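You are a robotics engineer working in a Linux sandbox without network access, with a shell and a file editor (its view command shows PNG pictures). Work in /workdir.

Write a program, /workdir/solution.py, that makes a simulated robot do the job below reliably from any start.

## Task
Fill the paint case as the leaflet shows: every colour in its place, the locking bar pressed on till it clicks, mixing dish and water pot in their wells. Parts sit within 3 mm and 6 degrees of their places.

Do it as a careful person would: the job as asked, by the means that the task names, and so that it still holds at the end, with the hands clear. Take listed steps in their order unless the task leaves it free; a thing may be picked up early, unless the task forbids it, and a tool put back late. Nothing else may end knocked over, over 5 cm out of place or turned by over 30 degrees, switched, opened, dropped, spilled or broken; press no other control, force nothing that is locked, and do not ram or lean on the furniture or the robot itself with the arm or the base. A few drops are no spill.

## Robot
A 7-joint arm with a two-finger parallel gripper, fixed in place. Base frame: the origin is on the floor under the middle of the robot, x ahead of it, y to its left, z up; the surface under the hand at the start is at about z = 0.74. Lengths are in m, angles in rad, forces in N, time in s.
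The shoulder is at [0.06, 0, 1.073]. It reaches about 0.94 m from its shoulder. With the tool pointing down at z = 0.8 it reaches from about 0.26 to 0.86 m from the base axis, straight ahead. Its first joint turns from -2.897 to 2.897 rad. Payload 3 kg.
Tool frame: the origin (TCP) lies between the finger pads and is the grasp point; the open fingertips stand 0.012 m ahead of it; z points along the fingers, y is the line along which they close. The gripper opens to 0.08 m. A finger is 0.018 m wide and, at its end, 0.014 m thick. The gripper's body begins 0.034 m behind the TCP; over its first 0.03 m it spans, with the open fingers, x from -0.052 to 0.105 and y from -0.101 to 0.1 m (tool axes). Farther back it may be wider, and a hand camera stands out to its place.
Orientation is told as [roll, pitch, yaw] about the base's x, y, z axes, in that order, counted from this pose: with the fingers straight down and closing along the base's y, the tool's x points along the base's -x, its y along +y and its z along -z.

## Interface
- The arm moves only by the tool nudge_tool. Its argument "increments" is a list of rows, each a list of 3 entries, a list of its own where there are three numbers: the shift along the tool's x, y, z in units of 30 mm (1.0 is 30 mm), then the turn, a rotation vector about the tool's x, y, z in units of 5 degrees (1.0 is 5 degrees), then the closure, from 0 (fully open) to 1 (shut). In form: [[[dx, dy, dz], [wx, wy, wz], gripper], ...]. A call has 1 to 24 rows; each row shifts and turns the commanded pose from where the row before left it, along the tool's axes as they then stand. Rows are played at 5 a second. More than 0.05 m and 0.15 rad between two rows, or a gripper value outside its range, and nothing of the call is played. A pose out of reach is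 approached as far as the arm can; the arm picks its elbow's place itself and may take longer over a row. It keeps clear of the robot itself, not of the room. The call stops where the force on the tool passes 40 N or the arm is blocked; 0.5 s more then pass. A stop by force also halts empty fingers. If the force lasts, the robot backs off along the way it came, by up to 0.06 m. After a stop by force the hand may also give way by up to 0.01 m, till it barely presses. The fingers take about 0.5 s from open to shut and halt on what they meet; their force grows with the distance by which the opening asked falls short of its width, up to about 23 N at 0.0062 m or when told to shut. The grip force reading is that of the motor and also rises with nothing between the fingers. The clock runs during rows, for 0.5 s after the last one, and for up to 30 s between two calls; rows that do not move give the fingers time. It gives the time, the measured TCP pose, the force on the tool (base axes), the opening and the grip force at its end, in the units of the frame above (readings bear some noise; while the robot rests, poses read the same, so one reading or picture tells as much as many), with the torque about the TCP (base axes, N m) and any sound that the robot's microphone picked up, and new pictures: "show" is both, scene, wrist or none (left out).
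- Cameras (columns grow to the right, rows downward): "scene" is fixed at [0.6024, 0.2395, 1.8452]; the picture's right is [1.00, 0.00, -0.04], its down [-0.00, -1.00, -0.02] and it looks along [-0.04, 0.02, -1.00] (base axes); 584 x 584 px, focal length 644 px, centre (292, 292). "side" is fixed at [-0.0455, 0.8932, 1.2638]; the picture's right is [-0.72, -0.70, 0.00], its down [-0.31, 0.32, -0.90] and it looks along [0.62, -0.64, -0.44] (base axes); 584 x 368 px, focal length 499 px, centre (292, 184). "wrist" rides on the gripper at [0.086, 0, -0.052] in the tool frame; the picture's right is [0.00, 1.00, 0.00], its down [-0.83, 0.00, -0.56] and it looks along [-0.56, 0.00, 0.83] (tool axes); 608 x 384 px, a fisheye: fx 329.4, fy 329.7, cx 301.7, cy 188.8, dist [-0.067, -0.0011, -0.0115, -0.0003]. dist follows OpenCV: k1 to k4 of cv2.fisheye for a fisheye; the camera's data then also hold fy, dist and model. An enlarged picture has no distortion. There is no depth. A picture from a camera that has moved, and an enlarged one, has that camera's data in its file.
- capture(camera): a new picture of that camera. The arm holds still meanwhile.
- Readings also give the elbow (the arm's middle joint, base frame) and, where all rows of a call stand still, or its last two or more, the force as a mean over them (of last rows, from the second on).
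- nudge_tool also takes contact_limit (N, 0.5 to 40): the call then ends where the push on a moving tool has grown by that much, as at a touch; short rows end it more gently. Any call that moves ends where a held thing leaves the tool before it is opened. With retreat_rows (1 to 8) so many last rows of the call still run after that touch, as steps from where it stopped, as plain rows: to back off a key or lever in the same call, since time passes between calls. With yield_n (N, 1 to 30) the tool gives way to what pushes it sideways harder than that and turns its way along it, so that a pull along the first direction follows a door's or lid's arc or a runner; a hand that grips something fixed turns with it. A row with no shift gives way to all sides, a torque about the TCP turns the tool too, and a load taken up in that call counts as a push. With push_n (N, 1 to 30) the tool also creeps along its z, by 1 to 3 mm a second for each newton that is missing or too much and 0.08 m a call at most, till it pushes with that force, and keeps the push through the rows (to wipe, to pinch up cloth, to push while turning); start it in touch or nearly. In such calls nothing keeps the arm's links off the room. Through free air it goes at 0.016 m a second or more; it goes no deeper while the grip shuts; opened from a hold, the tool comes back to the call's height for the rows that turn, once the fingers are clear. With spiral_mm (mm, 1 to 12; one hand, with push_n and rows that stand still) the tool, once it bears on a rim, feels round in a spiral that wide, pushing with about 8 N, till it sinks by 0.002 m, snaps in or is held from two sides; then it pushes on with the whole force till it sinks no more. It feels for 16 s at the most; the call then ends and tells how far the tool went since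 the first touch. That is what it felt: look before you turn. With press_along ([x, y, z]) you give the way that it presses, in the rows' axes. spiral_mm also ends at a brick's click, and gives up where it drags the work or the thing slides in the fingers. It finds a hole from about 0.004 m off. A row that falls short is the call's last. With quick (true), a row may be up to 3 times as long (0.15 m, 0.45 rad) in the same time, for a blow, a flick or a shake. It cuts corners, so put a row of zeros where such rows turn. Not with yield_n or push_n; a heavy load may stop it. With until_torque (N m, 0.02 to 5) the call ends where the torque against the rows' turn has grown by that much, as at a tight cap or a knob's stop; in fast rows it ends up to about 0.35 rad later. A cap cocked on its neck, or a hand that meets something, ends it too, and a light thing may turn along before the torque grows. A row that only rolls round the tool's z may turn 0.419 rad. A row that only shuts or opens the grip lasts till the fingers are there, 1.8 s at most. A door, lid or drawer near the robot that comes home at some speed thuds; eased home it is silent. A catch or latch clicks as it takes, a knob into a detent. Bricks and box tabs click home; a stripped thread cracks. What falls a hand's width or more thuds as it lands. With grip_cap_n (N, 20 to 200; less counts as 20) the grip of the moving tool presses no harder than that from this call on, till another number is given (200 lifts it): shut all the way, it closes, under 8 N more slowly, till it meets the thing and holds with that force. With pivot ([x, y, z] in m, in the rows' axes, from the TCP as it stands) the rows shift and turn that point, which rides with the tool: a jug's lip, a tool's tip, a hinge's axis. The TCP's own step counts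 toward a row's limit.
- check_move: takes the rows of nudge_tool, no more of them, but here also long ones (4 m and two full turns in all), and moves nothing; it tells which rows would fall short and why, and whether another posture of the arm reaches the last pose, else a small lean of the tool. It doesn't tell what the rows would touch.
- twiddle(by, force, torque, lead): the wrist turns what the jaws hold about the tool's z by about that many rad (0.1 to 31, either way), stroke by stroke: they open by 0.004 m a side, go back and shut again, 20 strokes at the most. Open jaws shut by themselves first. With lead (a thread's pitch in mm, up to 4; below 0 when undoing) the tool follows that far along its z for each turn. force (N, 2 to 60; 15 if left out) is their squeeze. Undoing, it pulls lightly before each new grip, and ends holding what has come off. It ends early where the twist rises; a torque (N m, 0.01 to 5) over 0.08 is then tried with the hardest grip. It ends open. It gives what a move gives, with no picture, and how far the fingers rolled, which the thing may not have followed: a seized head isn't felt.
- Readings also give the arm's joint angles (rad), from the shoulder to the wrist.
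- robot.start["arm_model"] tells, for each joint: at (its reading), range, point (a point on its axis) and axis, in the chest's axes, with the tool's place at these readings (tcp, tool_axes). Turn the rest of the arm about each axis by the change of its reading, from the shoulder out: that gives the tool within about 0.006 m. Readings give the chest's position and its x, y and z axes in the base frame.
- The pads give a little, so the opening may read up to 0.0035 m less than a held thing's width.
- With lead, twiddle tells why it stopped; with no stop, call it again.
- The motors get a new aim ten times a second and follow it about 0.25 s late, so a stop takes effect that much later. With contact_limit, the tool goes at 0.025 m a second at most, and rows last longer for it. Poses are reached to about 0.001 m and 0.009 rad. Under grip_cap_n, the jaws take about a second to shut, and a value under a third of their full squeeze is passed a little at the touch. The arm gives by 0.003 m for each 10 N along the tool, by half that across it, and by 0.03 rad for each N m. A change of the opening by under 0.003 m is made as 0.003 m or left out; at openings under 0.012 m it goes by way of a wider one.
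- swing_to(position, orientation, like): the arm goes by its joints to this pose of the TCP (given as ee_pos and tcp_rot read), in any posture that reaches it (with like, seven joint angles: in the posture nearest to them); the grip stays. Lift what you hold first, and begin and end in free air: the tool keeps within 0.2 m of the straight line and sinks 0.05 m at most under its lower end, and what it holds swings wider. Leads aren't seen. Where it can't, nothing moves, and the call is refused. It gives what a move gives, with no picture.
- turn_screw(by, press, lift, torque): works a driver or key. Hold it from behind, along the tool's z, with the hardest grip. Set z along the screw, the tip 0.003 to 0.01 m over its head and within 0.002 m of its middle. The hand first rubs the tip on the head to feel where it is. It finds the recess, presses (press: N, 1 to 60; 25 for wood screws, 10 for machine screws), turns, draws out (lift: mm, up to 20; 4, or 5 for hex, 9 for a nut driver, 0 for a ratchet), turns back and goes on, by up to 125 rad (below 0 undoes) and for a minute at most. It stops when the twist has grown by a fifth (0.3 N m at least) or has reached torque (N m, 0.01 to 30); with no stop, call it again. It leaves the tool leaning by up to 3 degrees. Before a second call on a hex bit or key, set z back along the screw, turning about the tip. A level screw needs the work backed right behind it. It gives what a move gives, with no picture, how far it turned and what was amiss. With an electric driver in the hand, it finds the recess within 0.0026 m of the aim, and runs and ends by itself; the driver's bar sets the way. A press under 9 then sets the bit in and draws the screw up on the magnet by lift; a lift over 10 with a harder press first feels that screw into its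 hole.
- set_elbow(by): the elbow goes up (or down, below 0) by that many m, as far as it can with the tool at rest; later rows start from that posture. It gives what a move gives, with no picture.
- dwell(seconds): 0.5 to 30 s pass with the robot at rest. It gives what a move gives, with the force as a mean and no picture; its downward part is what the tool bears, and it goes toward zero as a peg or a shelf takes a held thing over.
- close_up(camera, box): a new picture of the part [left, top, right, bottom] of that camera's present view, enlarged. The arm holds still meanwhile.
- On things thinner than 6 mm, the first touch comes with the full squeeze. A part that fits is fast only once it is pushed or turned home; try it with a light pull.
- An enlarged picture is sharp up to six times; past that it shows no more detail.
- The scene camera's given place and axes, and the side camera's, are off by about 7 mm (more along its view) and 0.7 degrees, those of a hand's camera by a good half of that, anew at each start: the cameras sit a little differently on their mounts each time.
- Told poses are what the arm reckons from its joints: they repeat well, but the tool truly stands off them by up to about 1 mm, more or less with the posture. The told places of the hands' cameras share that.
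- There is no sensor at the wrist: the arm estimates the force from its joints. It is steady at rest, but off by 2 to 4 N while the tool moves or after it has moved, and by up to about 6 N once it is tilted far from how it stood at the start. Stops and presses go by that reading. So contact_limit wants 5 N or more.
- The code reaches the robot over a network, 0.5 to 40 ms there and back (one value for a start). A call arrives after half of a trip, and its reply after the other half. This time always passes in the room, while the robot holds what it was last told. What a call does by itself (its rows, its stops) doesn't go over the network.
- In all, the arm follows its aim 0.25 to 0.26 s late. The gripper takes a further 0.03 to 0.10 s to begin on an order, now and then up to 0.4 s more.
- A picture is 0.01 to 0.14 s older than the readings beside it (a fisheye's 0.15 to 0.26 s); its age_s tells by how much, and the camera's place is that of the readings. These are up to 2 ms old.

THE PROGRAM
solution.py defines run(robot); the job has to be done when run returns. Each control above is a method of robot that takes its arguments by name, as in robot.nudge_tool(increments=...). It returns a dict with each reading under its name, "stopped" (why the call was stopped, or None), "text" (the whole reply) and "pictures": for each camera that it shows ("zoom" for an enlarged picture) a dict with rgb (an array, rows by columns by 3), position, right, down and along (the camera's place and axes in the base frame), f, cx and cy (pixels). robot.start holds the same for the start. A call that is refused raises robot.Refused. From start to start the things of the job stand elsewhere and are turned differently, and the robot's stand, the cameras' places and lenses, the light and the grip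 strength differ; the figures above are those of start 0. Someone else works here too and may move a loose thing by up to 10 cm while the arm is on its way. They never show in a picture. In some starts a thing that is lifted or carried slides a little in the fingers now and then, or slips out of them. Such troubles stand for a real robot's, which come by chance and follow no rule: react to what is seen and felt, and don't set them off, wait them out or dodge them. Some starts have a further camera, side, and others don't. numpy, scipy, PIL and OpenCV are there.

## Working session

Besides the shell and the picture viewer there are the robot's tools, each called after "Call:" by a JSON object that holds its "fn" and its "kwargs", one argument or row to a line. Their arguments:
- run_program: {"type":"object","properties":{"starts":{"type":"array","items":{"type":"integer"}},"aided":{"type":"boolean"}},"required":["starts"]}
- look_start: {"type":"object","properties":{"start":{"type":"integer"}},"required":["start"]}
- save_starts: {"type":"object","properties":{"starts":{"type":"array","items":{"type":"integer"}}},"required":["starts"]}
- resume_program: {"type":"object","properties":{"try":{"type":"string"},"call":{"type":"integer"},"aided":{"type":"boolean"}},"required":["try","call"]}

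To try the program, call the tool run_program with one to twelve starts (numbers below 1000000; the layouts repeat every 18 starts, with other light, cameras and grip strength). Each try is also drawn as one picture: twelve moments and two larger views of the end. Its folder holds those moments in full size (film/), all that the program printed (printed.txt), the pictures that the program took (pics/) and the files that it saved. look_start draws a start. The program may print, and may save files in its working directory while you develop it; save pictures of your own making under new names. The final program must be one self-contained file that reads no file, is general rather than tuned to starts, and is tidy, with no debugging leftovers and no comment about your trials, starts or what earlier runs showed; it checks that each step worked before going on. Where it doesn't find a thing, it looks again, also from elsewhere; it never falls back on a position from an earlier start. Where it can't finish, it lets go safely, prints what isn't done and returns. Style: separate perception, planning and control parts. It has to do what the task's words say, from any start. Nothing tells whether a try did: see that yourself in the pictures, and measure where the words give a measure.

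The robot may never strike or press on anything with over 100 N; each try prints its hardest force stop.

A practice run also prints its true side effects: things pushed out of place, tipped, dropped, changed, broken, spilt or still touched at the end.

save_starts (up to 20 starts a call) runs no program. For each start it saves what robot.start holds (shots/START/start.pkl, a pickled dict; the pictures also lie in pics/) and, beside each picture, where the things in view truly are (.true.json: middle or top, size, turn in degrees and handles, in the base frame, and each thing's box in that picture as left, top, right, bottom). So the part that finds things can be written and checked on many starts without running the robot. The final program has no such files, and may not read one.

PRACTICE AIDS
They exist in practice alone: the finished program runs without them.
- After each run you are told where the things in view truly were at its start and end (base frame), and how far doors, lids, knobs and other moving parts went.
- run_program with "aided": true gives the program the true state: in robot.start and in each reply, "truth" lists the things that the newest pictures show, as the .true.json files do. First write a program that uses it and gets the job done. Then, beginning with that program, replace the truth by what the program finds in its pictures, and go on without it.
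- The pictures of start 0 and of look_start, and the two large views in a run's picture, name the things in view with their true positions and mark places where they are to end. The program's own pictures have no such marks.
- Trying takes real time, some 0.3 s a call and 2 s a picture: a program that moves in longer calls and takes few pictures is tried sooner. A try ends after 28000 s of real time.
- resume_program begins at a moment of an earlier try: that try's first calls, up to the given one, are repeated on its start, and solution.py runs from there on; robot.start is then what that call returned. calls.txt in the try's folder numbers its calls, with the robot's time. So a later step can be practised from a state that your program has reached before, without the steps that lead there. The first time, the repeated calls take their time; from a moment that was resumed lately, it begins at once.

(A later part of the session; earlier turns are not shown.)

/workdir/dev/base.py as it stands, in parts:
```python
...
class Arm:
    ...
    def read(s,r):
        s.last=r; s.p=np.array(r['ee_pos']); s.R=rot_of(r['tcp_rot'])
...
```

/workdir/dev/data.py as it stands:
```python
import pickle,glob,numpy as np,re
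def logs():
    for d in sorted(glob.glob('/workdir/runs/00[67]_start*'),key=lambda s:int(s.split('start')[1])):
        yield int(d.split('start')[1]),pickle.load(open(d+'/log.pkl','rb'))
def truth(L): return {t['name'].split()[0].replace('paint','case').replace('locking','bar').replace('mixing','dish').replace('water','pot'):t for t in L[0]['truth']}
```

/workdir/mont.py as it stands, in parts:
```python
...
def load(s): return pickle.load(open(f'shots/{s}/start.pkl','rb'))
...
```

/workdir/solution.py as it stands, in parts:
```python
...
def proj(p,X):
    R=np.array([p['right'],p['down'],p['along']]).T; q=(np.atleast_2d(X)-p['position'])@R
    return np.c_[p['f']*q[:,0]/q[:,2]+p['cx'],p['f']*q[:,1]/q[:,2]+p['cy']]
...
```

View /workdir/v/a.png

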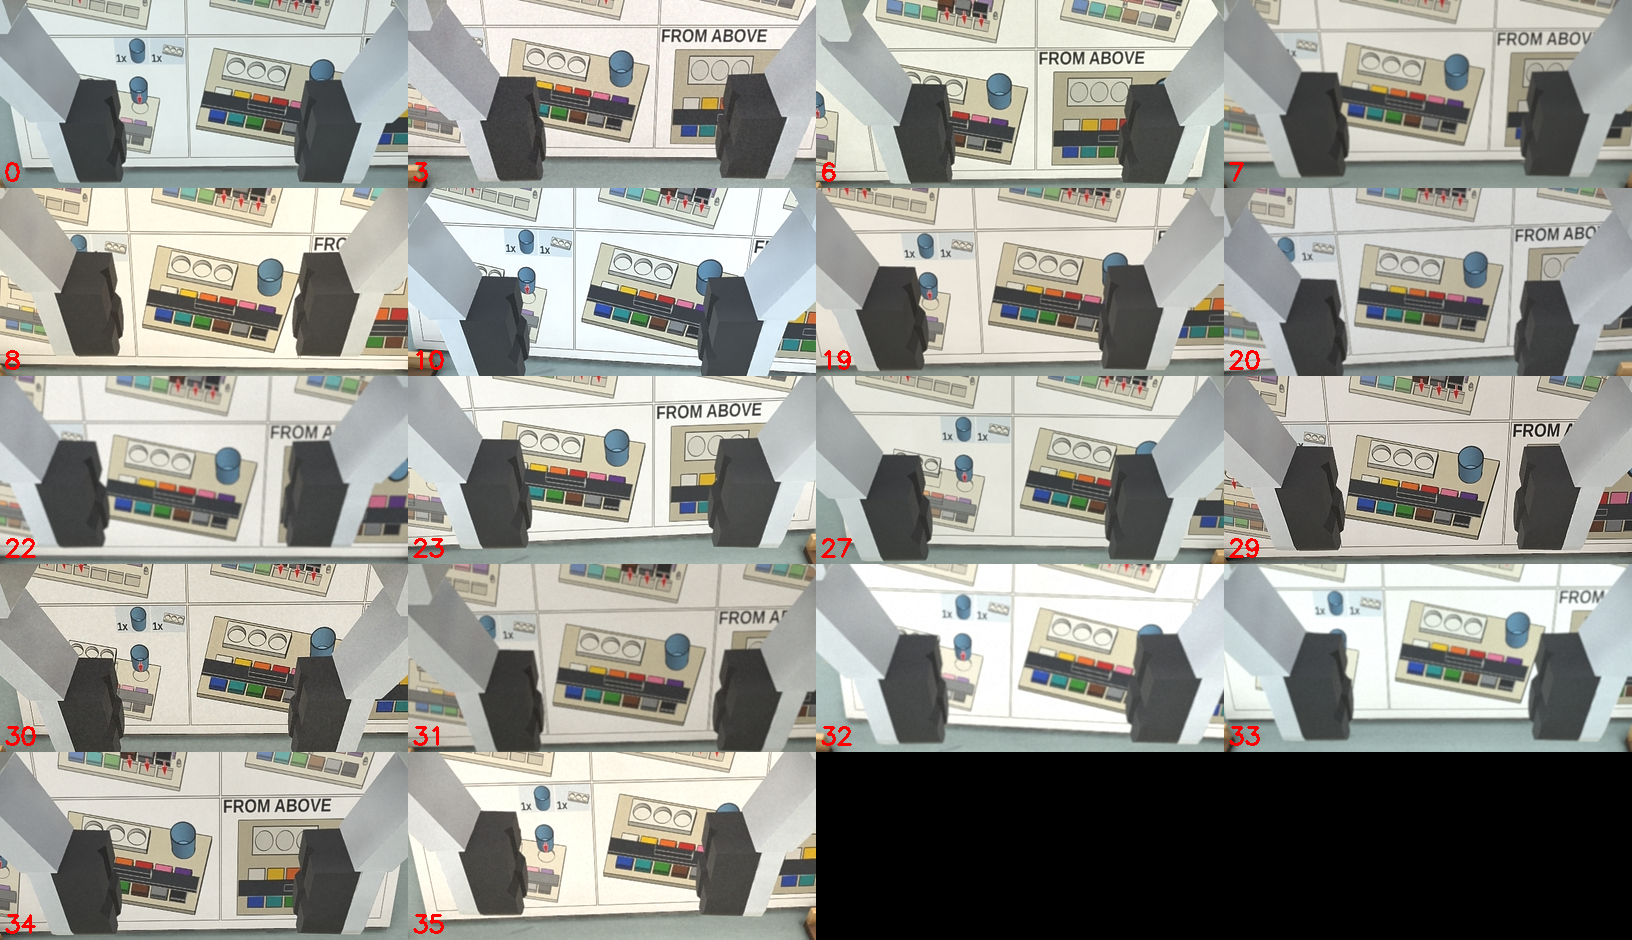

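```bash
mkdir -p /workdir/src; cd /workdir
cat > src/1_geometry.py <<'E'
"""Fill the paint case as its leaflet shows.

The program repeats one cycle until every part is seated: survey the table, take the next part of
the leaflet, measure it in the hand, seat it and check it.

Parts of this file: geometry, the set, perception, planning, control, the job.
Lengths are in m, angles in rad, forces in N. Poses are 4 x 4 matrices, in the base frame unless
they are named otherwise.
"""
import itertools
from dataclasses import dataclass

import cv2
import numpy as np
from scipy.spatial.transform import Rotation

MM = 1e-3
DEG = np.pi / 180
AXES = np.eye(3)
UP = AXES[2]
inv = np.linalg.inv


# ======================================================================================
# Geometry
# ======================================================================================

def pose(position=(0, 0, 0), yaw=0.0, pitch=0.0, roll=0.0):
    frame = np.eye(4)
    frame[:3, :3] = Rotation.from_euler('xyz', [roll, pitch, yaw]).as_matrix()
    frame[:3, 3] = position
    return frame


def twist(steps):
    """Poses from rows of a shift and a rotation vector."""
    steps = np.asarray(steps, float)
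    frames = np.broadcast_to(np.eye(4), steps.shape[:-1] + (4, 4)).copy()
    frames[..., :3, :3] = Rotation.from_rotvec(steps[..., 3:]).as_matrix()
    frames[..., :3, 3] = steps[..., :3]
    return frames


def step_between(start, end):
    """The shift and rotation vector, in the axes of start, that lead to end."""
    change = inv(start) @ end
    return np.r_[change[:3, 3], Rotation.from_matrix(change[:3, :3]).as_rotvec()]


def gap(first, second):
    """The distance and the angle between two poses."""
    return np.linalg.norm(step_between(first, second).reshape(2, 3), axis=1)


def rotate(frames, vectors):
    return vectors @ frames[..., :3, :3].swapaxes(-1, -2)


def apply(frames, points):
    return rotate(frames, points) + frames[..., None, :3, 3]


def raised(frame, height):
    return pose(UP * height) @ frame


def heading(frame):
    return np.arctan2(frame[1, 0], frame[0, 0])


def tilt(frame):
    return np.arccos(np.clip(frame[2, 2], -1, 1))


def wrap(angle):
    return (angle + np.pi) % (2 * np.pi) - np.pi


def dot(first, second):
    return np.einsum('...i,...i->...', first, second)


def unit(vectors):
    return vectors / np.sqrt(dot(vectors, vectors) + 1e-18)[..., None]


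def grid(xs, ys, zs):
    return np.array(list(itertools.product(xs, ys, zs)), float)


class Solid:
    """A union of boxes, for telling what hides or touches what."""

    def __init__(self, frames=(), halves=()):
        self.frames = np.reshape(frames, (-1, 4, 4))
        self.halves = np.reshape(halves, (-1, 3))

    @staticmethod
    def box(centre, size, yaw=0.0):
        return Solid(pose(centre, yaw), np.divide(size, 2))

    @staticmethod
    def drum(centre, diameter, height):
        size = diameter, diameter * np.tan(np.pi / 8), height
        return sum((Solid.box(centre, size, k * np.pi / 4) for k in range(4)), Solid())

    def __add__(self, other):
        return Solid(np.r_[self.frames, other.frames], np.r_[self.halves, other.halves])

    def at(self, frame):
        return Solid(frame @ self.frames, self.halves)

    def grown(self, margin):
        return Solid(self.frames, self.halves + margin)

    def near(self, point, radius):
        keep = self._distances(np.reshape(point, (1, 3)))[:, 0] < radius
        return Solid(self.frames[keep], self.halves[keep])

    def _local(self, points):
        return (points - self.frames[:, None, :3, 3]) @ self.frames[:, :3, :3]

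    def _distances(self, points):
        beyond = np.abs(self._local(points)) - self.halves[:, None]
        outside = np.maximum(beyond, 0)
        return np.sqrt(dot(outside, outside)) + np.minimum(beyond.max(-1), 0)

    def distance(self, points):
        """The distance of each point from the solid, negative inside."""
        return self._distances(points).min(0, initial=1.0)

    def hides(self, eye, points):
        """Whether the solid stands between the eye and each point."""
        start = self._local(eye[None])
        way = self._local(points) - start + 1e-12
        low, high = (-self.halves[:, None] - start) / way, (self.halves[:, None] - start) / way
        enter, leave = np.minimum(low, high).max(-1), np.maximum(low, high).min(-1)
        return (np.maximum(enter, 0) < np.minimum(leave, 1)).any(0)

    def skin(self, spacing):
        """Points spread over the surfaces of the boxes."""
        clouds = []
        for frame, half in zip(self.frames, self.halves):
            cube = grid(*(np.linspace(-1, 1, int(2 * h / spacing) + 2) for h in half))
            clouds.append(apply(frame, cube[np.abs(cube).max(1) == 1] * half))
        return np.vstack(clouds)
E
cat > src/2_set.py <<'E'


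# ======================================================================================
# The set: shapes, colours and the leaflet's order
# ======================================================================================

def edge(point, tangent, face, other_face, radius=0.0, crease=1.0):
    """A spot on an edge between two faces; crease is its weight while both faces are in view."""
    return np.r_[point, tangent, face, other_face, radius, crease]


def spread(length, spacing):
    count = max(2, round(length / spacing))
    return ((np.arange(count) + 0.5) / count - 0.5) * (length - 2 * MM)


def box_edges(centre, size, spacing, radius=0.0, crease=0.3):
    core = np.diag(np.divide(size, 2) - radius)
    return [edge(centre + AXES[k] * along + core[k - 1] * a + core[k - 2] * b,
                 AXES[k], AXES[k - 1] * a, AXES[k - 2] * b, radius, crease)
            for k in range(3) for a in (-1, 1) for b in (-1, 1)
            for along in spread(size[k], min(spacing, size[k] / 4))]


def rectangle_edges(centre, size, spacing, outward):
    """The rim of a top face: outward is 1 round a block and -1 round a well."""
    return [edge(centre + AXES[k] * along + AXES[1 - k] * side * size[1 - k] / 2,
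                 AXES[k], UP, AXES[1 - k] * side * outward)
            for k in range(2) for side in (-1, 1) for along in spread(size[k], spacing)]


def spoke(angle):
    return np.array([np.cos(angle), np.sin(angle), 0])


def circle_edges(centre, diameter, outward, face=UP, crease=1.0):
    return [edge(centre + spoke(a) * diameter / 2, np.cross(UP, spoke(a)), face,
                 spoke(a) * outward, 0, crease) for a in np.arange(0, 360, 10) * DEG]


def cone_edges(top, foot, height):
    slope = (top - foot) / 2 / height
    return [edge(spoke(a) * ((top + foot) / 4 + slope * z) + UP * z, unit(UP + spoke(a) * slope),
                 spoke(a - 5 * DEG) - UP * slope, spoke(a + 5 * DEG) - UP * slope, 0, 0)
            for a in np.arange(0, 360, 10) * DEG for z in spread(height, 6 * MM)]


@dataclass(eq=False)
class Shape:
    size: np.ndarray
    solid: Solid
    edges: np.ndarray
    turns: int                  # how many turns about its z leave it looking the same
    bright_top: bool = False    # at every edge the top face is the brighter side


def mm(*values):
    return np.array(values) * MM


def block_shape(size, spacing, radius):
    origin = np.zeros(3)
    return Shape(size, Solid.box(origin, size), np.array(box_edges(origin, size, spacing, radius)), 2)


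def bar_shape():
    strip, handle = (mm(0, 0, -7), mm(274, 32, 8)), (mm(0, 0, 4), mm(80, 12, 14))
    edges = box_edges(*strip, 12 * MM) + box_edges(*handle, 8 * MM, 1.5 * MM)
    return Shape(mm(274, 32, 22), Solid.box(*strip) + Solid.box(*handle), np.array(edges), 2)


def pot_shape():
    edges = (circle_edges(mm(0, 0, 25), 50 * MM, 1, crease=0.3)
             + circle_edges(mm(0, 0, -25), 45 * MM, 1, -UP) + cone_edges(*mm(50, 45, 50)))
    solid = Solid.drum(mm(0, 0, 12.5), *mm(50, 25)) + Solid.drum(mm(0, 0, -12.5), *mm(46, 25))
    return Shape(mm(50, 50, 50), solid, np.array(edges), 24)


def tray_shape():
    board, rail = mm(230, 300, 6), Solid.box(mm(0, 150, 8), mm(234, 10, 22))
    edges = rectangle_edges(mm(0, 0, 3), board, 10 * MM, 1)
    return Shape(board, Solid.box(np.zeros(3), board) + rail, np.array(edges), 2)


# The case's frame lies in the middle of its top, x along the rows of wells, y toward the dish.
CASE_SIZE = mm(280, 180, 13)
WELL_DEPTH = 7 * MM
PAN_WELLS = [mm(x, y, 0) for y in (-11, -61) for x in range(-100, 101, 40)]
DISH_WELL, POT_WELL, STUD_ROW = mm(-45, 53, 0), mm(90, 53, 0), mm(0, -36, 0)


def case_shape():
    edges = rectangle_edges(np.zeros(3), CASE_SIZE, 8 * MM, 1)
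    edges += rectangle_edges(DISH_WELL, mm(131.6, 51.6), 8 * MM, -1)
    edges += circle_edges(POT_WELL, 46.4 * MM, -1)
    for well in PAN_WELLS:
        edges += rectangle_edges(well, mm(35.1, 27.1), 6 * MM, -1)
    solid = Solid.box(-UP * CASE_SIZE / 2, CASE_SIZE)
    for x in (-130, 0, 130):
        solid += Solid.box(STUD_ROW + mm(x, 0, 8), mm(10, 10, 16))
    return Shape(CASE_SIZE, solid, np.array(edges), 1, bright_top=True)


PAN, DISH = block_shape(mm(34, 26, 16), 4 * MM, MM), block_shape(mm(130, 50, 17), 8 * MM, MM)
BAR, POT, TRAY, CASE = bar_shape(), pot_shape(), tray_shape(), case_shape()

# Colours under a light in which the table shows as TABLE_COLOUR. The pans are in the leaflet's
# order: the row next to the dish from left to right, then the outer row.
PAN_COLOURS = {
    'white': (243, 246, 245), 'yellow': (255, 219, 59), 'orange': (250, 133, 56),
    'red': (217, 69, 62), 'pink': (246, 146, 187), 'purple': (118, 75, 165),
    'blue': (59, 98, 203), 'teal': (53, 162, 171), 'green': (78, 159, 68),
    'brown': (126, 86, 62), 'grey': (153, 158, 166), 'black': (63, 64, 66)}
TABLE_COLOUR, TRAY_COLOUR, PAPER_COLOUR = (150, 165, 162), (120, 91, 69), (240, 243, 243)


@dataclass(eq=False)
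class Thing:
    name: str
    shape: Shape
    colours: list = None
    seat: np.ndarray = None     # where it belongs, in the case's frame
    pose: np.ndarray = None     # None while it is not known

    @property
    def position(self):
        return self.pose[:3, 3]

    @property
    def solid(self):
        return Solid() if self.pose is None else self.shape.solid.at(self.pose)


def leaflet_parts():
    """All parts, in the order in which they are put in."""
    def in_well(shape, well):
        return pose(well + UP * (shape.size[2] / 2 - WELL_DEPTH))

    pans = [Thing(name + ' pan', PAN, [colour], in_well(PAN, well))
            for (name, colour), well in zip(PAN_COLOURS.items(), PAN_WELLS)]
    return pans + [
        Thing('locking bar', BAR, [(73, 77, 83)], pose(STUD_ROW + mm(0, 0, 20))),
        Thing('mixing dish', DISH, [(243, 246, 245), (186, 188, 185)], in_well(DISH, DISH_WELL)),
        Thing('water pot', POT, [(46, 70, 94), (95, 135, 175)], in_well(POT, POT_WELL))]


def fingers(opening):
    """Both fingers in the tool's frame; they slant outward behind the pads."""
    pieces = [(18, 0, 14, -2, 13), (18, 0, 20, -12, -2), (20, 4, 28, -22, -12), (24, 8, 36, -34, -22)]
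    return sum((Solid.box(mm(0, side * (inner + outer) / 2, (back + front) / 2)
                          + AXES[1] * side * opening / 2, mm(width, outer - inner, front - back))
                for width, inner, outer, back, front in pieces for side in (-1, 1)), Solid())


HAND_BODY = Solid.box(mm(26.5, 0, -79), mm(157, 202, 90))
E
cat > src/3_perception.py <<'E'


# ======================================================================================
# Perception
# ======================================================================================

TONE_AXES = np.array([[0.2, 0.2, 0.2], [0.71, 0, -0.71], [-0.41, 0.82, -0.41]], np.float32)
FAINTEST_EDGE = 0.025


def tones(rgb):
    """Lightness and two hue values on a log scale, where a change of light only adds a constant."""
    return np.log(np.asarray(rgb, np.float32) + 12) @ TONE_AXES.T


def sample(image, pixels):
    flat = pixels.reshape(-1, 2).astype(np.float32)
    table = np.pad(flat, ((0, -len(flat) % 512 or 512), (0, 0))).reshape(-1, 512, 2)
    values = cv2.remap(image, table, None, cv2.INTER_LINEAR, borderMode=cv2.BORDER_REPLICATE)
    return values.reshape(-1, 3)[:len(flat)].reshape(pixels.shape[:-1] + (3,))


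def told_frame(picture):
    axes = np.array([picture['right'], picture['down'], picture['along']]).T
    frame = pose(picture['position'])
    frame[:3, :3] = Rotation.from_matrix(axes).as_matrix()
    return frame


class Camera:
    """What is known of how a camera truly sits, relative to its told place."""

    def __init__(self, name, shift, turn):
        self.name = name
        self.doubt = np.repeat([shift, turn], 3)
        self.correction = np.eye(4)


class View:
    """A picture without distortion; hand is the part of the robot that may be in the way."""

    def __init__(self, camera, picture, hand=Solid()):
        self.camera, self.hand = camera, hand
        self.told = told_frame(picture)
        self.focal = picture['f']
        self.centre = np.array([picture['cx'], picture['cy']]) - 0.5
        self.rgb = cv2.GaussianBlur(picture['rgb'].astype(np.float32), (0, 0), 0.7)
        self.tones = tones(self.rgb)

    @property
    def frame(self):
        return self.told @ self.camera.correction

    def project(self, points):
        frame = self.frame
        local = (points - frame[:3, 3]) @ frame[:3, :3]
        return self.focal * local[..., :2] / np.maximum(local[..., 2:], MM) + self.centre

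    def frames(self, pixels, margin=3):
        return ((pixels > margin) & (pixels < np.array(self.rgb.shape[1::-1]) - 1 - margin)).all(-1)

    def shows(self, points, blockers=Solid()):
        shown = self.frames(self.project(points))
        shown[shown] = ~(blockers + self.hand).hides(self.frame[:3, 3], points[shown])
        return shown


# ---------------------------------------------------------------------- fitting edges

def outline(shape, frames, view):
    """The shape's edge spots at these poses: points, directions across the edge, weights."""
    points = apply(frames, shape.edges[:, 0:3])
    tangent, face, other = (rotate(frames, shape.edges[:, k:k + 3]) for k in (3, 6, 9))
    radius, crease = shape.edges[:, 12:13], shape.edges[:, 13]
    ray = points - view.frame[:3, 3]
    facing = (dot(face, ray) < 0).astype(int) + (dot(other, ray) < 0)
    across = unit(np.cross(tangent, ray))
    across *= np.sign(dot(across, face + other))[..., None]
    points = points + radius * np.where((facing == 1)[..., None], across, unit(face + other))
    if shape.bright_top:
        across *= -np.sign(dot(across, other))[..., None]
    return points, tangent, across, np.choose(facing, [0, 1, crease])


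def contrast(shape, difference):
    if shape.bright_top:
        return np.maximum(difference[..., 0], 0)
    return np.sqrt(dot(difference, difference))


def rough_scores(shape, frames, views, blur):
    """How well each pose puts its edges within blur of changes in colour."""
    total = weight = 1e-9
    for view in views:
        points, _, across, weights = outline(shape, frames, view)
        outer, inner = view.project(points + across * blur), view.project(points - across * blur)
        step = contrast(shape, sample(view.tones, outer) - sample(view.tones, inner))
        weights = weights * view.frames(outer)
        total = total + (weights * step / (step + 0.15)).sum(-1)
        weight = weight + weights.sum(-1)
    return total / weight


def search(shape, guess, views, doubt):
    """Narrow a cloud of poses round the guess down to the one that suits the pictures."""
    random = np.random.default_rng(0)
    best, mean, deviation = np.zeros(6), np.zeros(6), np.array(doubt)
    for blur in mm(2.5, 1.8, 1.3, 1.0, 0.7):
        steps = np.vstack([best, mean + deviation * random.standard_normal((300, 6))])
        scores = rough_scores(shape, guess @ twist(steps), views, blur)
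        scores -= 0.002 * ((steps / doubt) ** 2).sum(1)
        elite = steps[np.argsort(-scores)[:25]]
        best, mean, deviation = elite[0], elite.mean(0), 1.2 * elite.std(0)
    return guess @ twist(best)


@dataclass
class Matches:
    """Edge spots of a model and the picture's edges next to them."""
    points: np.ndarray
    across: np.ndarray
    offsets: np.ndarray     # from the spot to the picture's edge, along across
    pixel: np.ndarray       # the size of a pixel there
    trust: np.ndarray       # 0 to 1: how clear the picture's edge is
    weights: np.ndarray

    def slopes(self, frame):
        """How the spots move across their edges with a step in this frame."""
        turning = np.cross(self.points - frame[:3, 3], self.across)
        return np.c_[self.across @ frame[:3, :3], turning @ frame[:3, :3]]

    def tolerance(self):
        return np.maximum(1.2 * self.pixel, 0.4 * MM)

    def support(self):
        """The share of the spots that lie on an edge of the picture."""
        on_edge = self.trust * np.exp(-0.5 * (self.offsets / self.tolerance()) ** 2)
        return (self.weights * on_edge).sum() / max(self.weights.sum(), 8)


def match(shape, frame, view, blockers, reach):
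    """Look for the picture's edge within reach of each edge spot that is in sight."""
    points, tangent, across, weights = outline(shape, frame, view)
    keep = weights > 0
    keep[keep] = view.shows(points[keep], blockers + shape.solid.at(frame).grown(-2.2 * MM))
    points, tangent, across, weights = points[keep], tangent[keep], across[keep], weights[keep]

    pixels = view.project(points)
    along = unit(view.project(points + tangent * 1e-4) - pixels)
    normal = along[:, ::-1] * [-1, 1]
    scale = dot(view.project(points + across * 1e-4) - pixels, normal) / 1e-4
    normal, pixel = normal * np.sign(scale)[:, None], 1 / np.maximum(np.abs(scale), 1)

    stride = np.maximum(reach / pixel, 3) / 10
    ticks = np.arange(-12, 13)
    lines = pixels[:, None] + (stride[:, None] * ticks)[..., None] * normal[:, None]
    profile = np.mean([sample(view.tones, lines + k * along[:, None]) for k in (-2, 0, 2)], 0)
    step = contrast(shape, profile[:, 4:] + profile[:, 3:-1] - profile[:, 1:-3] - profile[:, :-4]) / 2
    crest = (step[:, 1:-1] >= step[:, :-2]) & (step[:, 1:-1] > step[:, 2:])
    peak = 1 + np.argmax(crest * step[:, 1:-1] * np.exp(-(ticks[3:-3] / 10) ** 2), axis=1)
    before, top, after = (step[np.arange(len(peak)), peak + k] for k in (-1, 0, 1))
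    fraction = np.clip(0.5 * (after - before) / np.maximum(2 * top - before - after, 1e-9), -1, 1)
    trust = crest.any(1) * top ** 4 / (top ** 4 + FAINTEST_EDGE ** 4)
    return Matches(points, across, (peak - 10 + fraction) * stride * pixel, pixel, trust, weights)


def robust_step(slopes, matches, reach, doubt, drift):
    """The step that brings the spots onto their edges, held back by a prior of this doubt."""
    offsets = np.concatenate([m.offsets for m in matches])
    noise = np.concatenate([np.maximum(0.5 * m.tolerance(), reach / 5) for m in matches])
    weights = np.concatenate([m.weights * m.trust for m in matches]) / noise ** 2
    step = np.zeros(len(doubt))
    for softness in (4, 2, 1, 1):
        misfit = (offsets - slopes @ step) / (softness * noise)
        weighted = slopes.T * (weights / (1 + misfit ** 2))
        step = np.linalg.solve(weighted @ slopes + np.diag(doubt ** -2),
                               weighted @ offsets - drift / doubt ** 2)
    return step


def support(shape, frame, views, blockers):
    matches = [match(shape, frame, view, blockers, MM) for view in views]
    return np.average([m.support() for m in matches], weights=[m.weights.sum() + 1e-9 for m in matches])


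def refine(shape, guess, views, blockers, doubt, reaches=mm(2, 1.5, 1, 1)):
    """Fit the pose to the pictures' edges. Gives the pose and its support."""
    frame = guess
    for reach in reaches:
        matches = [match(shape, frame, view, blockers, reach) for view in views]
        slopes = np.vstack([m.slopes(frame) for m in matches])
        frame = frame @ twist(robust_step(slopes, matches, reach, doubt, step_between(guess, frame)))
    return frame, support(shape, frame, views, blockers)


def doubt_of(shift, height=0.0, turn=0.0, lean=0.0):
    """How far a pose may be off, in mm and degrees, as standard deviations along its own axes."""
    return np.r_[mm(shift, shift, height), np.array([lean, lean, turn]) * DEG] + 1e-6


def calibrate(camera, case, views, blockers, case_doubt):
    """Fit the camera's mount and the case's pose together. Gives the pose and the worst support."""
    frame = case
    doubt = np.r_[case_doubt, camera.doubt]
    for reach in mm(6, 4, 3, 2, 1.5, 1, 1):
        matches = [match(CASE, frame, view, blockers, reach) for view in views]
        slopes = np.vstack([np.c_[m.slopes(frame), -m.slopes(v.frame)] for m, v in zip(matches, views)])
        drift = np.r_[step_between(case, frame), step_between(np.eye(4), camera.correction)]
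        step = robust_step(slopes, matches, reach, doubt, drift)
        frame, camera.correction = frame @ twist(step[:6]), camera.correction @ twist(step[6:])
    return frame, min(support(CASE, frame, [view], blockers) for view in views)


# ---------------------------------------------------------------------- finding things

class Chart:
    """A level patch of the scene as seen from straight above, pieced together from views."""

    def __init__(self, views, frame, half_size, cell):
        self.frame, self.cell = frame, cell
        self.local = self.cells(half_size)
        self.points = apply(frame, self.local.reshape(-1, 3)).reshape(self.local.shape)
        self.rgb = np.zeros(self.local.shape, np.float32)
        self.seen = np.zeros(self.local.shape[:2], bool)
        for view in sorted(views, key=lambda view: view.focal):
            shown = view.shows(self.points.reshape(-1, 3)).reshape(self.seen.shape)
            self.rgb[shown] = sample(view.rgb, view.project(self.points[shown]))
            self.seen |= shown

    def cells(self, half_size):
        xs, ys = (np.arange(-n, n + 1) * self.cell for n in np.ceil(np.divide(half_size, self.cell)))
        return np.stack(np.meshgrid(xs, ys, [0.0]), -1)[:, :, 0]

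    def stencils(self, shape, yaws):
        """For each yaw, the cells round the shape's middle, in the shape's own frame."""
        cells = self.cells([np.hypot(*shape.size[:2]) / 2 + 10 * MM] * 2)
        return [cells @ pose(yaw=yaw)[:3, :3] for yaw in yaws]

    def peaks(self, scores, yaws, apart, count):
        """The best places in score maps, one map for each yaw, as (score, pose)."""
        best, which = np.max(scores, 0), np.argmax(scores, 0)
        for _ in range(count):
            cell = np.unravel_index(best.argmax(), best.shape)
            yield float(best[cell]), self.frame @ pose(self.local[cell], yaws[which[cell]])
            best[np.linalg.norm(self.local - self.local[cell], axis=-1) < apart] = -1


def beyond_rectangle(cells, centre, size):
    return (np.abs(cells - centre)[..., :2] - size[:2] / 2).max(-1)


def case_candidates(views, frame, half_size):
    """Places where the pattern of a bright block with twelve darker wells shows."""
    chart = Chart(views, frame, half_size, 4 * MM)
    light = tones(chart.rgb)[..., 0]
    light[~chart.seen] = np.median(light[chart.seen])
    yaws, scores = np.arange(0, 360, 4) * DEG, []
    for cells in chart.stencils(CASE, yaws):
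        beyond = beyond_rectangle(cells, 0, CASE_SIZE)
        wells = np.min([beyond_rectangle(cells, well, PAN.size) for well in PAN_WELLS], 0) < 0
        top, wells, ring = (cv2.filter2D(light, -1, area / area.sum())
                            for area in ((beyond < 0) & ~wells, wells, (beyond > 0) & (beyond < 12 * MM)))
        scores.append(np.minimum(top - wells, top - ring))
    return [frame for _, frame in chart.peaks(scores, yaws, 20 * MM, 6)]


def light_of(views, case):
    """The gain of each colour channel, from the bare table round the case."""
    points = apply(case, grid(np.linspace(-0.13, 0.13, 14), mm(-130, -110, 110, 130), [-CASE_SIZE[2]]))
    colours = np.vstack([sample(v.rgb, v.project(points[v.shows(points)])) for v in views])
    return np.median(colours, 0) / TABLE_COLOUR if len(colours) else np.ones(3)


def likeness(rgb, colours, light):
    """0 to 1: how much each pixel looks like one of the colours, and not like table or tray."""
    seen = tones(rgb)

    def fit(colour):
        shown = tones(np.minimum(colour * light, 255))
        hue = 0.03 + 0.15 * np.linalg.norm(tones(colour)[1:])
        miss = (seen - shown) / np.array([0.16, hue, hue], np.float32)
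        return np.exp(-0.5 * dot(miss, miss))

    own = np.max([fit(colour) for colour in colours], 0)
    rivals = [fit(colour) for colour in (TABLE_COLOUR, TRAY_COLOUR) if colour not in colours]
    return own ** 2 / (own ** 2 + np.max(rivals, 0) ** 2 + 0.02)


def blob_candidates(chart, shape, image, count):
    """Places where the image is high within the shape's footprint and low round it."""
    yaws = np.arange(0, 360 / shape.turns, 15 if shape.size.max() < 0.1 else 4) * DEG
    scores = []
    for cells in chart.stencils(shape, yaws):
        beyond = beyond_rectangle(cells, 0, shape.size)
        if shape is POT:
            beyond = np.linalg.norm(cells, axis=-1) - shape.size[0] / 2
        inside, ring = beyond < 0, (beyond > 2 * MM) & (beyond < 10 * MM)
        scores.append(cv2.filter2D(image, -1, inside / inside.sum() - 0.7 * ring / ring.sum()))
    return list(chart.peaks(scores, yaws, shape.size[1], count))
E
cat > dev/build.sh <<'E'
#!/bin/sh
cd /workdir; cat src/*.py > ${1:-solution.py}
E
chmod +x dev/build.sh; dev/build.sh dev/sol.py
cat > dev/ov.py <<'E'
import numpy as np,cv2
import sol as S
def draw(view,items,scale=1,blockers=None):
    im=cv2.resize(np.clip(view.rgb,0,255).astype(np.uint8),None,fx=scale,fy=scale,interpolation=cv2.INTER_CUBIC)[...,::-1].copy()
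    for shape,T in items:
        m=S.match(shape,T,view,blockers or S.Solid(),1e-3)
        for p,w in zip((view.project(m.points)+.5)*scale-.5,m.weights):
            cv2.circle(im,(int(p[0]*16),int(p[1]*16)),int(16*1.1),(0,0,255) if w>=1 else (0,255,255),-1,cv2.LINE_AA,4)
    return im
def crop(im,view,X,half,out,scale=1):
    c=(view.project(X)+.5)*scale; M=np.array([[out/2/half/scale,0,0],[0,out/2/half/scale,0]]); M[:,2]=out/2-M[0,0]*c
    return cv2.warpAffine(im,M,(out,out),flags=cv2.INTER_LINEAR)
def tile(ims,cols,f='/workdir/v/a.png'):
    ims=list(ims)+[ims[0]*0]*((-len(ims))%cols)
    cv2.imwrite(f,np.vstack([np.hstack(ims[i:i+cols]) for i in range(0,len(ims),cols)]))
E
cat > dev/p1.py <<'E'
import sys,time; sys.path.insert(0,'dev')
from data import *; from sol import *
np.set_printoptions(precision=1,suppress=True,linewidth=200)
R0=pose(pitch=np.pi)
def tool(l): return pose(l['ee'],*l['rot'][::-1])@R0
out={}
for s,L in logs():
    T=truth(L); true=pose([*T['case']['centre'][:2],.753],T['case']['yaw']*DEG)
    sc=Camera('scene',8*MM,.8*DEG); wr=Camera('wrist',4*MM,.5*DEG); t0=time.time()
    full=View(sc,L[0]['pic']); zs=[View(sc,l['pic']) for l in L[1:4]]
    c=case_candidates([full],pose([.6,0,.753]),(.45,.7))
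    f=[refine(CASE,g,[full],Solid(),doubt_of(10,10,5),mm(8,6,4,3,2)) for g in c]; t1=time.time()
    case=max(f,key=lambda x:x[1])[0]
    V=[View(wr,l['pic'],fingers(l['w']).grown(2*MM).at(tool(l))) for l in L if l['tag']=='calib']
    c2=case_candidates(V[:1],pose(case[:3,3]*[1,1,0]+[0,0,.753]),(.2,.2))
    f2=[refine(CASE,g,V[:1],Solid(),doubt_of(10,5,5),mm(8,6,4,3,2)) for g in c2]
    case2=max(f2,key=lambda x:x[1])[0]
    case3,q=calibrate(wr,case2,V,Solid(),doubt_of(20,20,5,0)); t2=time.time()
    seen,q0=refine(CASE,case,zs[1:2],Solid(),doubt_of(10,10,5),mm(4,3,2,1))
    shift=case3@inv(seen); sc.correction=inv(full.told)@shift@full.told
    _,q2=calibrate(sc,case3,zs[1:2],Solid(),doubt_of(0))
    print(s,np.array([x[1]*10 for x in f]),np.array([x[1]*10 for x in f2[:3]]),'err',step_between(true,case3)[[0,1,2,5]]*1e3,'%.2f %.2f'%(q,q2),step_between(np.eye(4),wr.correction)*1e3,step_between(np.eye(4),sc.correction)*1e3,'%.1f %.1f'%(t1-t0,t2-t1))
    out[s]=(case3,sc.correction,wr.correction)
pickle.dump(out,open('dev/cal.pkl','wb'))
E
python dev/p1.py
```

```text
0 [9.6 2.1 6.4 0.6 0.6 6.4] [9.5 6.7 6.7] err [-0.7  0.  -0.   1.9] 0.75 0.95 [-0.1  1.2 -2.7  5.9  2.3 -1.2] [ 3.1 -3.  -0.8 -2.5  1.2  8.1] 1.6 0.9
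3 [9.9 6.7 6.6 5.5 1.1 1.4] [9.  6.5 6.8] err [-0.4 -0.5  1.3  1.5] 0.88 0.99 [ 3.4  1.6 -2.1  9.4  5.2 10.6] [-1.7 -1.  -5.2  3.2 -1.   9.5] 1.4 0.9
6 [9.9 6.6 1.8 6.6 1.1 5.6] [9.6 6.7 6.8] err [ 0.8 -0.6 -0.3 -0.4] 0.92 0.99 [ 3.3 -0.7 -5.5 -0.9 -0.9 -1.6] [ -0.6   6.4  -6.8   3.4   5.2 -10.4] 1.4 0.9
7 [9.5 6.4 1.9 1.7 6.4 4.9] [9.2 6.4 6.7] err [-0.1  0.5 -0.3  6.6] 0.89 0.97 [ 0.1  0.2 -0.1  2.1  1.1  3.7] [ 1.3  1.2 -4.   4.3  1.5 11. ] 1.3 0.9
8 [9.9 6.7 6.6 5.5 1.7 2.3] [9.6 4.9 6.8] err [-0.9 -0.9  0.4 -1.1] 0.74 0.99 [-0.9 -2.5 -1.5  1.8  1.2  0.2] [-0.6  7.  -0.9 -1.5  1.4  5.5] 1.4 0.9
10 [9.8 6.6 6.6 5.4 5.4 5.3] [9.6 6.9 6.7] err [ 0.7 -1.1 -0.6 -7. ] 0.88 0.98 [-3.   2.8 -0.7 -0.2  9.5 -6.5] [-7.9 -3.1 -1.6 -7.4  6.2 -3.1] 1.4 1.0
19 [9.7 6.5 6.5 1.4 5.5 2.1] [9.3 4.4 6.7] err [-0.9 -0.4  0.7  0.7] 0.88 0.98 [-2.8  0.1 -0.8 -5.7 -0.5  4.4] [ 1.8 -1.4 -5.8  1.8 -3.2  3.1] 1.4 0.9
20 [9.8 6.6 6.5 0.5 2.3 0.6] [9.2 4.7 6.7] err [-1.1 -0.8  0.1  4.5] 0.81 0.99 [-0.7  3.7 -2.9  5.1 -2.4 -5.8] [-1.1  6.8 -4.7  8.5  1.7 -2. ] 1.3 0.9
22 [9.7 6.5 5.4 0.8 2.4 0.7] [8.9 6.3 4.4] err [-0.2 -0.5 -0.1 -6. ] 0.69 0.97 [-3.7 -1.6  0.3 -3.4 -2.2  3.2] [-1.   0.   3.3 -8.3 -3.7 12.7] 1.3 0.9
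23 [9.6 6.4 6.5 5.2 5.  5.5] [9.5 4.6 6.9] err [ 0.2  0.8  0.5 -0.9] 0.84 0.97 [ 1.   0.1  2.2  6.5 -2.8  6. ] [ -0.4   5.1   2.3  12.8 -10.2   5.3] 1.3 0.9
27 [9.8 5.6 6.6 6.6 5.5 1.1] [9.7 6.8 7. ] err [ 0.2  0.2 -0.  -1.2] 0.92 0.99 [-1.2  1.9  0.8  0.9 -5.2  5.5] [-1.   9.8 -0.3 -6.9 -4.7  3.9] 1.4 0.9
29 [9.9 6.6 6.6 5.5 1.9 5.6] [9.5 6.8 6.7] err [ 0.5  0.7  0.2 -3.2] 0.90 0.99 [-0.9 -1.2 -1.3 -1.3 -2.   3.9] [0.1 0.1 5.5 2.4 4.1 8.7] 1.4 0.9
30 [9.7 0.8 6.6 0.7 0.8 0.9] [9.4 6.7 6.9] err [0.  0.9 1.1 3.3] 0.83 0.98 [-1.   2.7 -5.8  1.3  5.9 -2.1] [-0.4  1.2  3.7 -8.6 10.2 -7.6] 1.3 0.9
31 [9.9 6.6 0.7 0.8 6.6 0.6] [9.  6.4 6.6] err [-0.4  0.2  0.5 -4.5] 0.84 0.98 [ 2.5  1.8 -2.1 -5.6  3.   4.1] [ -3.4   2.3 -16.    3.    2.2  -0.4] 1.3 0.9
32 [9.6 6.4 6.4 5.3 5.2 0.8] [9.1 4.5 4.3] err [-1.3 -0.   1.1  3.4] 0.87 0.95 [ 3.   1.6  2.8 -0.2 -0.5  1.8] [-2.8  1.2  0.1  2.1 -7.5 -9. ] 1.4 0.9
33 [9.6 6.4 1.7 5.  1.5 6.7] [9.2 4.2 6.7] err [  0.4  -1.3   0.8 -11.1] 0.83 0.95 [ 1.1  0.2  1.3 -1.1  4.5 -3.7] [-6.6  4.5  1.5  2.8 -8.2  6.4] 1.3 0.9
34 [9.7 0.7 0.7 6.8 1.  0.7] [9.5 6.8 6.9] err [ 0.5  0.8  0.6 -0.9] 0.94 0.97 [-0.9  0.3 -0.2 -5.5  3.5  2.3] [-8.9  5.2 -3.  -7.4  6.1 -3.4] 1.4 0.9
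35 [9.9 6.7 5.4 6.6 5.5 2.3] [9.2 6.5 4.4] err [ 0.7  0.8  0.4 -1.2] 0.94 0.99 [-1.7 -4.  -1.7  5.  -1.2 -1.6] [-4.8 -4.5 11.2  6.8 -3.5  7.9] 1.4 0.9
```

```bash
cd /workdir; cat > src/4_world.py <<'E'


# ---------------------------------------------------------------------- the world model

WORK_AREA = (0.56, 0.36)    # half sizes, round the case, of the patch that is searched
SURE, LIKELY = 0.8, 0.55    # supports


class World:
    """What is known of the things on the table."""

    def __init__(self):
        self.case = Thing('case', CASE)
        self.trays = [Thing('tray', TRAY, [TRAY_COLOUR]) for _ in range(2)]
        self.parts = leaflet_parts()
        self.leaflet = Solid()
        self.seated = set()
        self.bare_table = np.empty((0, 3))

    @property
    def table(self):
        return self.case.position[2] - CASE_SIZE[2]

    def seat(self, part):
        return self.case.pose @ part.seat

    def move_case(self, frame):
        self.case.pose = frame
        for part in self.seated:
            part.pose = self.seat(part)

    def solid(self, *left_out):
        """All that the hand could run into."""
        table = Solid.box([0, 0, self.table - 0.05], [4, 4, 0.1])
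        things = [self.case] + self.trays + self.parts
        return sum((thing.solid for thing in things if thing not in left_out), table + self.leaflet)

    def blockers(self, *left_out):
        """All that could hide an edge, with margins that keep edges on a support in sight."""
        supports = [thing.solid.grown(-MM) for thing in [self.case] + self.trays if thing not in left_out]
        parts = [part.solid.grown(0.7 * MM) for part in self.parts if part not in left_out]
        return sum(supports + parts, Solid())

    def ground(self, position):
        """The height of the table, tray or case under a position."""
        for thing in [self.case] + self.trays:
            if thing.pose is not None:
                if beyond_rectangle(apply(inv(thing.pose), position[None]), 0, thing.shape.size)[0] < 0:
                    return self.table + thing.shape.size[2]
        return self.table

    def laid_flat(self, shape, frame, ground):
        return pose([*frame[:2, 3], ground + shape.size[2] / 2], heading(frame))

    def fit(self, thing, guess, views, doubt):
        """The pose of a loose thing near the guess, and its support. Lying flat is preferred."""
        shape = thing.shape
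        blockers = self.blockers(thing).near(guess[:3, 3], shape.size[0] / 2 + 0.1)
        free, free_support = refine(shape, search(shape, guess, views, doubt), views, blockers, doubt)
        ground = self.table if shape is TRAY else self.ground(free[:3, 3])
        flat, flat_support = refine(shape, self.laid_flat(shape, free, ground), views, blockers,
                                    doubt_of(3, 0, 5), mm(3, 2, 1.5, 1, 1))
        return (flat, flat_support) if flat_support > free_support - 0.08 else (free, free_support)

    def colour_match(self, thing, frame, views, light):
        points = apply(frame, grid(np.linspace(-0.35, 0.35, 6), (-0.25, 0, 0.25), [0.25]) * thing.shape.size)
        blockers = self.blockers(thing, self.case)
        colours = np.vstack([sample(v.rgb, v.project(points[v.shows(points, blockers)])) for v in views])
        return likeness(colours, thing.colours, light).mean() if len(colours) else 0.0

    def still_there(self, thing, views, light):
        """Check a thing against a survey, and follow it if it has shifted a little."""
        views = sharpest(views, thing.position)
        frame, backing = refine(thing.shape, thing.pose, views, self.blockers(thing), doubt_of(2, 0, 4))
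        colour = self.colour_match(thing, frame, views, light)
        if thing in self.seated:
            return colour > 0.3
        thing.pose = frame
        return backing > LIKELY and colour > 0.3

    def find(self, thing, views, light):
        """Search the whole work area for a thing."""
        shape = thing.shape
        height = self.table + (3 * MM if shape is TRAY else 12 * MM + shape.size[2] / 2)
        frame = pose([*self.case.position[:2], height], heading(self.case.pose))
        chart = Chart(views, frame, WORK_AREA, 4 * MM if shape is TRAY else 2 * MM)
        image = likeness(chart.rgb, thing.colours, light) * chart.seen
        for other in self.trays if shape is TRAY else self.parts:
            if other.pose is not None:
                local = apply(inv(other.pose), chart.points)
                image[beyond_rectangle(local, 0, other.shape.size) < 0] = 0
        doubt = doubt_of(3, 2, 6, 8) if shape is PAN else doubt_of(4, 2, 2, 1)
        found = []
        for strength, guess in blob_candidates(chart, shape, image, 3):
            if strength > 0.12:
                near = sharpest(views, guess[:3, 3])
                ground = self.table if shape is TRAY else self.ground(guess[:3, 3])
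                frame, backing = self.fit(thing, self.laid_flat(shape, guess, ground), near, doubt)
                colour = self.colour_match(thing, frame, near, light)
                if backing > LIKELY and colour > 0.3:
                    found.append((backing + strength + colour, frame))
        thing.pose = max(found, key=lambda entry: entry[0])[1] if found else None
        if shape is TRAY and found and thing.pose[:3, 1] @ self.case.pose[:3, 1] < 0:
            thing.pose = thing.pose @ pose(yaw=np.pi)

    def chart_table(self, views, light):
        """Note where the table is bare, and where the leaflet stands behind the case."""
        chart = Chart(views, raised(self.case.pose, -CASE_SIZE[2]), WORK_AREA, 4 * MM)
        bare = (likeness(chart.rgb, [TABLE_COLOUR], light) > 0.3) & chart.seen
        self.bare_table = chart.points[cv2.blur(bare.astype(np.float32), (15, 15)) > 0.9]

        paper = (likeness(chart.rgb, [PAPER_COLOUR], light) > 0.3) & (chart.local[..., 1] > 0.13)
        paper = cv2.morphologyEx(paper.astype(np.uint8), cv2.MORPH_CLOSE, np.ones((3, 3)))
        count, labels, stats, _ = cv2.connectedComponentsWithStats(paper)
        if count > 1 and stats[1:, cv2.CC_STAT_WIDTH].max() * chart.cell > 0.2:
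            sheet = labels == 1 + stats[1:, cv2.CC_STAT_WIDTH].argmax()
            columns = np.flatnonzero(sheet.any(0))
            x, y, _ = chart.local[sheet.argmax(0)[columns], columns].T
            slope, offset, _, _ = theilslopes(y, x, method='joint')
            foot = chart.frame @ pose([x.mean(), offset + slope * x.mean(), 0], np.arctan(slope), 0, -20 * DEG)
            self.leaflet = Solid.box([0, 0.05, 0.15], [np.ptp(x) + 0.01, 0.1, 0.32]).at(foot)

    def update(self, views):
        """Bring trays and parts up to date with views of the whole table."""
        light = light_of(views, self.case.pose)
        things = self.trays + sorted(self.parts, key=lambda part: -part.shape.size.prod())
        for thing in things:
            if thing.pose is not None and not self.still_there(thing, views, light):
                thing.pose = None
                self.seated.discard(thing)
        for thing in things:
            if thing.pose is None:
                self.find(thing, views, light)
        self.chart_table(views, light)


def sharpest(views, position):
    """The most enlarged view that has the position well inside it, as a list of one."""
    def merit(view):
        pixel = view.project(position)
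        return bool(view.frames(pixel, 45)), view.focal, -np.abs(pixel - len(view.rgb) / 2).max()

    return [max(views, key=merit)]
E
python - <<'E'
import re
p='/workdir/src/1_geometry.py'; s=open(p).read()
s=s.replace("from scipy.spatial.transform import Rotation\n","from scipy.spatial.transform import Rotation\nfrom scipy.stats import theilslopes\n"); open(p,'w').write(s)
p='/workdir/src/4_world.py'; s=open(p).read()
s=s.replace("return bool(view.frames(pixel, 45)), view.focal, -np.abs(pixel - len(view.rgb) / 2).max()","return bool(view.frames(pixel, 45)), round(view.focal / 700), -np.abs(pixel - len(view.rgb) / 2).max()"); open(p,'w').write(s)
E
dev/build.sh dev/sol.py
cat > dev/p2.py <<'E'
import sys,time; sys.path.insert(0,'dev')
from data import *; from sol import *; import ov
np.set_printoptions(precision=1,suppress=True,linewidth=220)
cal=pickle.load(open('dev/cal.pkl','rb')); ims=[]; out={}
key=lambda p:p.name.split()[0 if 'pan' in p.name else 1]
for s,L in logs():
    T=truth(L); sc=Camera('scene',8*MM,.8*DEG); sc.correction=cal[s][1]
    V=[View(sc,l['pic']) for l in L[0:4]]; W=World(); W.case.pose=cal[s][0]; t0=time.time(); W.update(V); t1=time.time()
    o=[]; light=light_of(V,W.case.pose); sup=[]; col=[]
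    for p in W.parts+W.trays:
        if p.pose is None: o.append(p.name+' MISSING'); continue
        v=sharpest(V,p.position); q=support(p.shape,p.pose,v,W.blockers(p)); c=W.colour_match(p,p.pose,v,light); sup.append((round(q,2),p.name[:6])); col.append((round(float(c),2),p.name[:6]))
        if p.shape is TRAY: continue
        t=T[key(p)]; e=(p.position-t['centre'])*1e3; dy=wrap((heading(p.pose)-t['yaw']*DEG)*2)/2/DEG*(p.shape is not POT)
        if np.abs(e).max()>2.5 or abs(dy)>3 or abs(tilt(p.pose)/DEG-t['tilt'])>5: o.append('%s %s y%.0f t%.0f/%d'%(key(p),e,dy,tilt(p.pose)/DEG,t['tilt']))
    W.update(V); t2=time.time()
    print(s,'%.1f %.1f'%(t1-t0,t2-t1),[(float(a),b) for a,b in sorted(sup)[:2]],sorted(col)[:2],o,step_between(W.case.pose,W.leaflet.frames[0])[:2]*1e3,W.leaflet.halves[0,0])
    out[s]=W
    if s in(0,29): ims+=[ov.draw(v,[(p.shape,p.pose) for p in W.parts+W.trays if p.pose is not None]) for v in (V[1],V[3])]
ov.tile(ims,2)
pickle.dump({s:dict(parts=[p.pose for p in W.parts],trays=[p.pose for p in W.trays],leaflet=(W.leaflet.frames,W.leaflet.halves),bare=W.bare_table) for s,W in out.items()},open('dev/worlds.pkl','wb'))
E
python dev/p2.py
```

```text
0 5.8 0.1 [(0.79, 'lockin'), (0.8, 'brown ')] [(0.81, 'brown '), (0.82, 'grey p')] ['yellow [-0.6  2.7 -5. ] y5 t0/20', 'brown [0.5 1.5 0.6] y0 t7/0'] [ 50.4 298.1] 0.253
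3 5.9 0.1 [(0.79, 'red pa'), (0.82, 'black ')] [(0.8, 'yellow'), (0.82, 'brown ')] ['red [ 0.8  3.7 -3.7] y9 t0/16', 'blue [-0.4  1.3 -2.7] y2 t0/14'] [-66.8 312.4] 0.247
6 5.7 0.5 [(0.81, 'red pa'), (0.85, 'lockin')] [(0.42, 'orange'), (0.75, 'brown ')] ['yellow pan MISSING'] [-18.7 291.6] 0.181
7 6.1 0.1 [(0.78, 'orange'), (0.82, 'lockin')] [(0.82, 'brown '), (0.84, 'grey p')] ['teal [-0.   0.7 -0.7] y4 t13/0'] [ 10.  306.3] 0.243
8 5.8 0.5 [(0.77, 'lockin'), (0.88, 'orange')] [(0.8, 'brown '), (0.81, 'orange')] ['yellow pan MISSING', 'blue [ 0.8 -0.  -5. ] y1 t21/16'] [ 28.  282.3] 0.24100000000000002
10 6.0 0.1 [(0.7, 'tray'), (0.79, 'tray')] [(0.77, 'brown '), (0.84, 'grey p')] ['green [-0.3 -0.4 -1.9] y0 t7/0', 'black [ 0.1  0.5 -6.4] y0 t19/17'] [ 59.7 294. ] 0.249
19 5.7 0.1 [(0.76, 'teal p'), (0.78, 'black ')] [(0.41, 'yellow'), (0.82, 'brown ')] ['orange [ 0.7 -0.1 -3. ] y0 t23/25'] [ 27.9 290.7] 0.247
20 5.4 0.5 [(0.81, 'black '), (0.81, 'lockin')] [(0.8, 'brown '), (0.81, 'grey p')] ['yellow pan MISSING', 'purple [ 0.7 -0.6 -4.9] y0 t14/14', 'blue [ 0.5  0.6 -0.2] y1 t7/0'] [-31.3 295.4] 0.247
22 5.7 0.1 [(0.8, 'brown '), (0.84, 'teal p')] [(0.72, 'brown '), (0.74, 'yellow')] ['teal [-2.6  0.2 -5.1] y-2 t0/24'] [-38.  282.3] 0.259
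23 5.9 0.5 [(0.81, 'brown '), (0.82, 'black ')] [(0.78, 'brown '), (0.83, 'grey p')] ['yellow pan MISSING', 'orange [ 1.9 -0.9 -4.8] y-1 t12/19', 'teal [-0.5 -0.4  0.4] y-2 t7/0', 'pot [2.6 1.2 0.5] y-0 t0/0'] [-33.9 299.7] 0.23700000000000002
27 5.9 0.1 [(0.76, 'yellow'), (0.86, 'black ')] [(0.78, 'brown '), (0.83, 'grey p')] ['red [-0.2 -0.1 -0.3] y2 t6/0'] [ 42.3 302.3] 0.24100000000000002
29 5.8 0.5 [(0.84, 'lockin'), (0.9, 'green ')] [(0.78, 'brown '), (0.85, 'grey p')] ['yellow pan MISSING', 'red [1.7 0.3 0.4] y2 t7/0', 'black [ 1.9  0.2 -3.2] y-1 t15/18'] [  5.9 283.1] 0.245
30 5.7 0.5 [(0.8, 'lockin'), (0.85, 'black ')] [(0.83, 'brown '), (0.84, 'white ')] ['yellow pan MISSING', 'purple [ 1.8  1.5 -3.4] y0 t24/26'] [ 18.  298.3] 0.247
31 5.5 0.4 [(0.83, 'brown '), (0.88, 'black ')] [(0.31, 'yellow'), (0.82, 'brown ')] ['yellow [   0.8 -484.1    0.5] y-76 t0/0', 'orange pan MISSING', 'blue [-1.  -0.1 -4.3] y-1 t23/21'] [ -7.4 288.7] 0.257
32 5.8 0.5 [(0.73, 'tray'), (0.74, 'tray')] [(0.77, 'brown '), (0.83, 'grey p')] ['yellow pan MISSING'] [ 96.4 293.5] 0.249
33 6.1 0.1 [(0.84, 'brown '), (0.84, 'lockin')] [(0.59, 'yellow'), (0.68, 'brown ')] ['brown [-2.4  0.6 -4.2] y-2 t0/16', 'black [ 0.5  0.1 -3.2] y1 t0/20'] [ 57.9 316.9] 0.249
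34 5.7 0.5 [(0.78, 'brown '), (0.82, 'lockin')] [(0.38, 'yellow'), (0.8, 'brown ')] ['yellow [  -9.7 -504.6    0.6] y-62 t0/0', 'orange pan MISSING', 'black [ 1.3  0.7 -1.3] y-2 t10/0'] [-112.   286.3] 0.265
35 5.9 0.5 [(0.82, 'teal p'), (0.84, 'lockin')] [(0.81, 'brown '), (0.84, 'grey p')] ['yellow pan MISSING'] [ 21.7 298.7] 0.249
```

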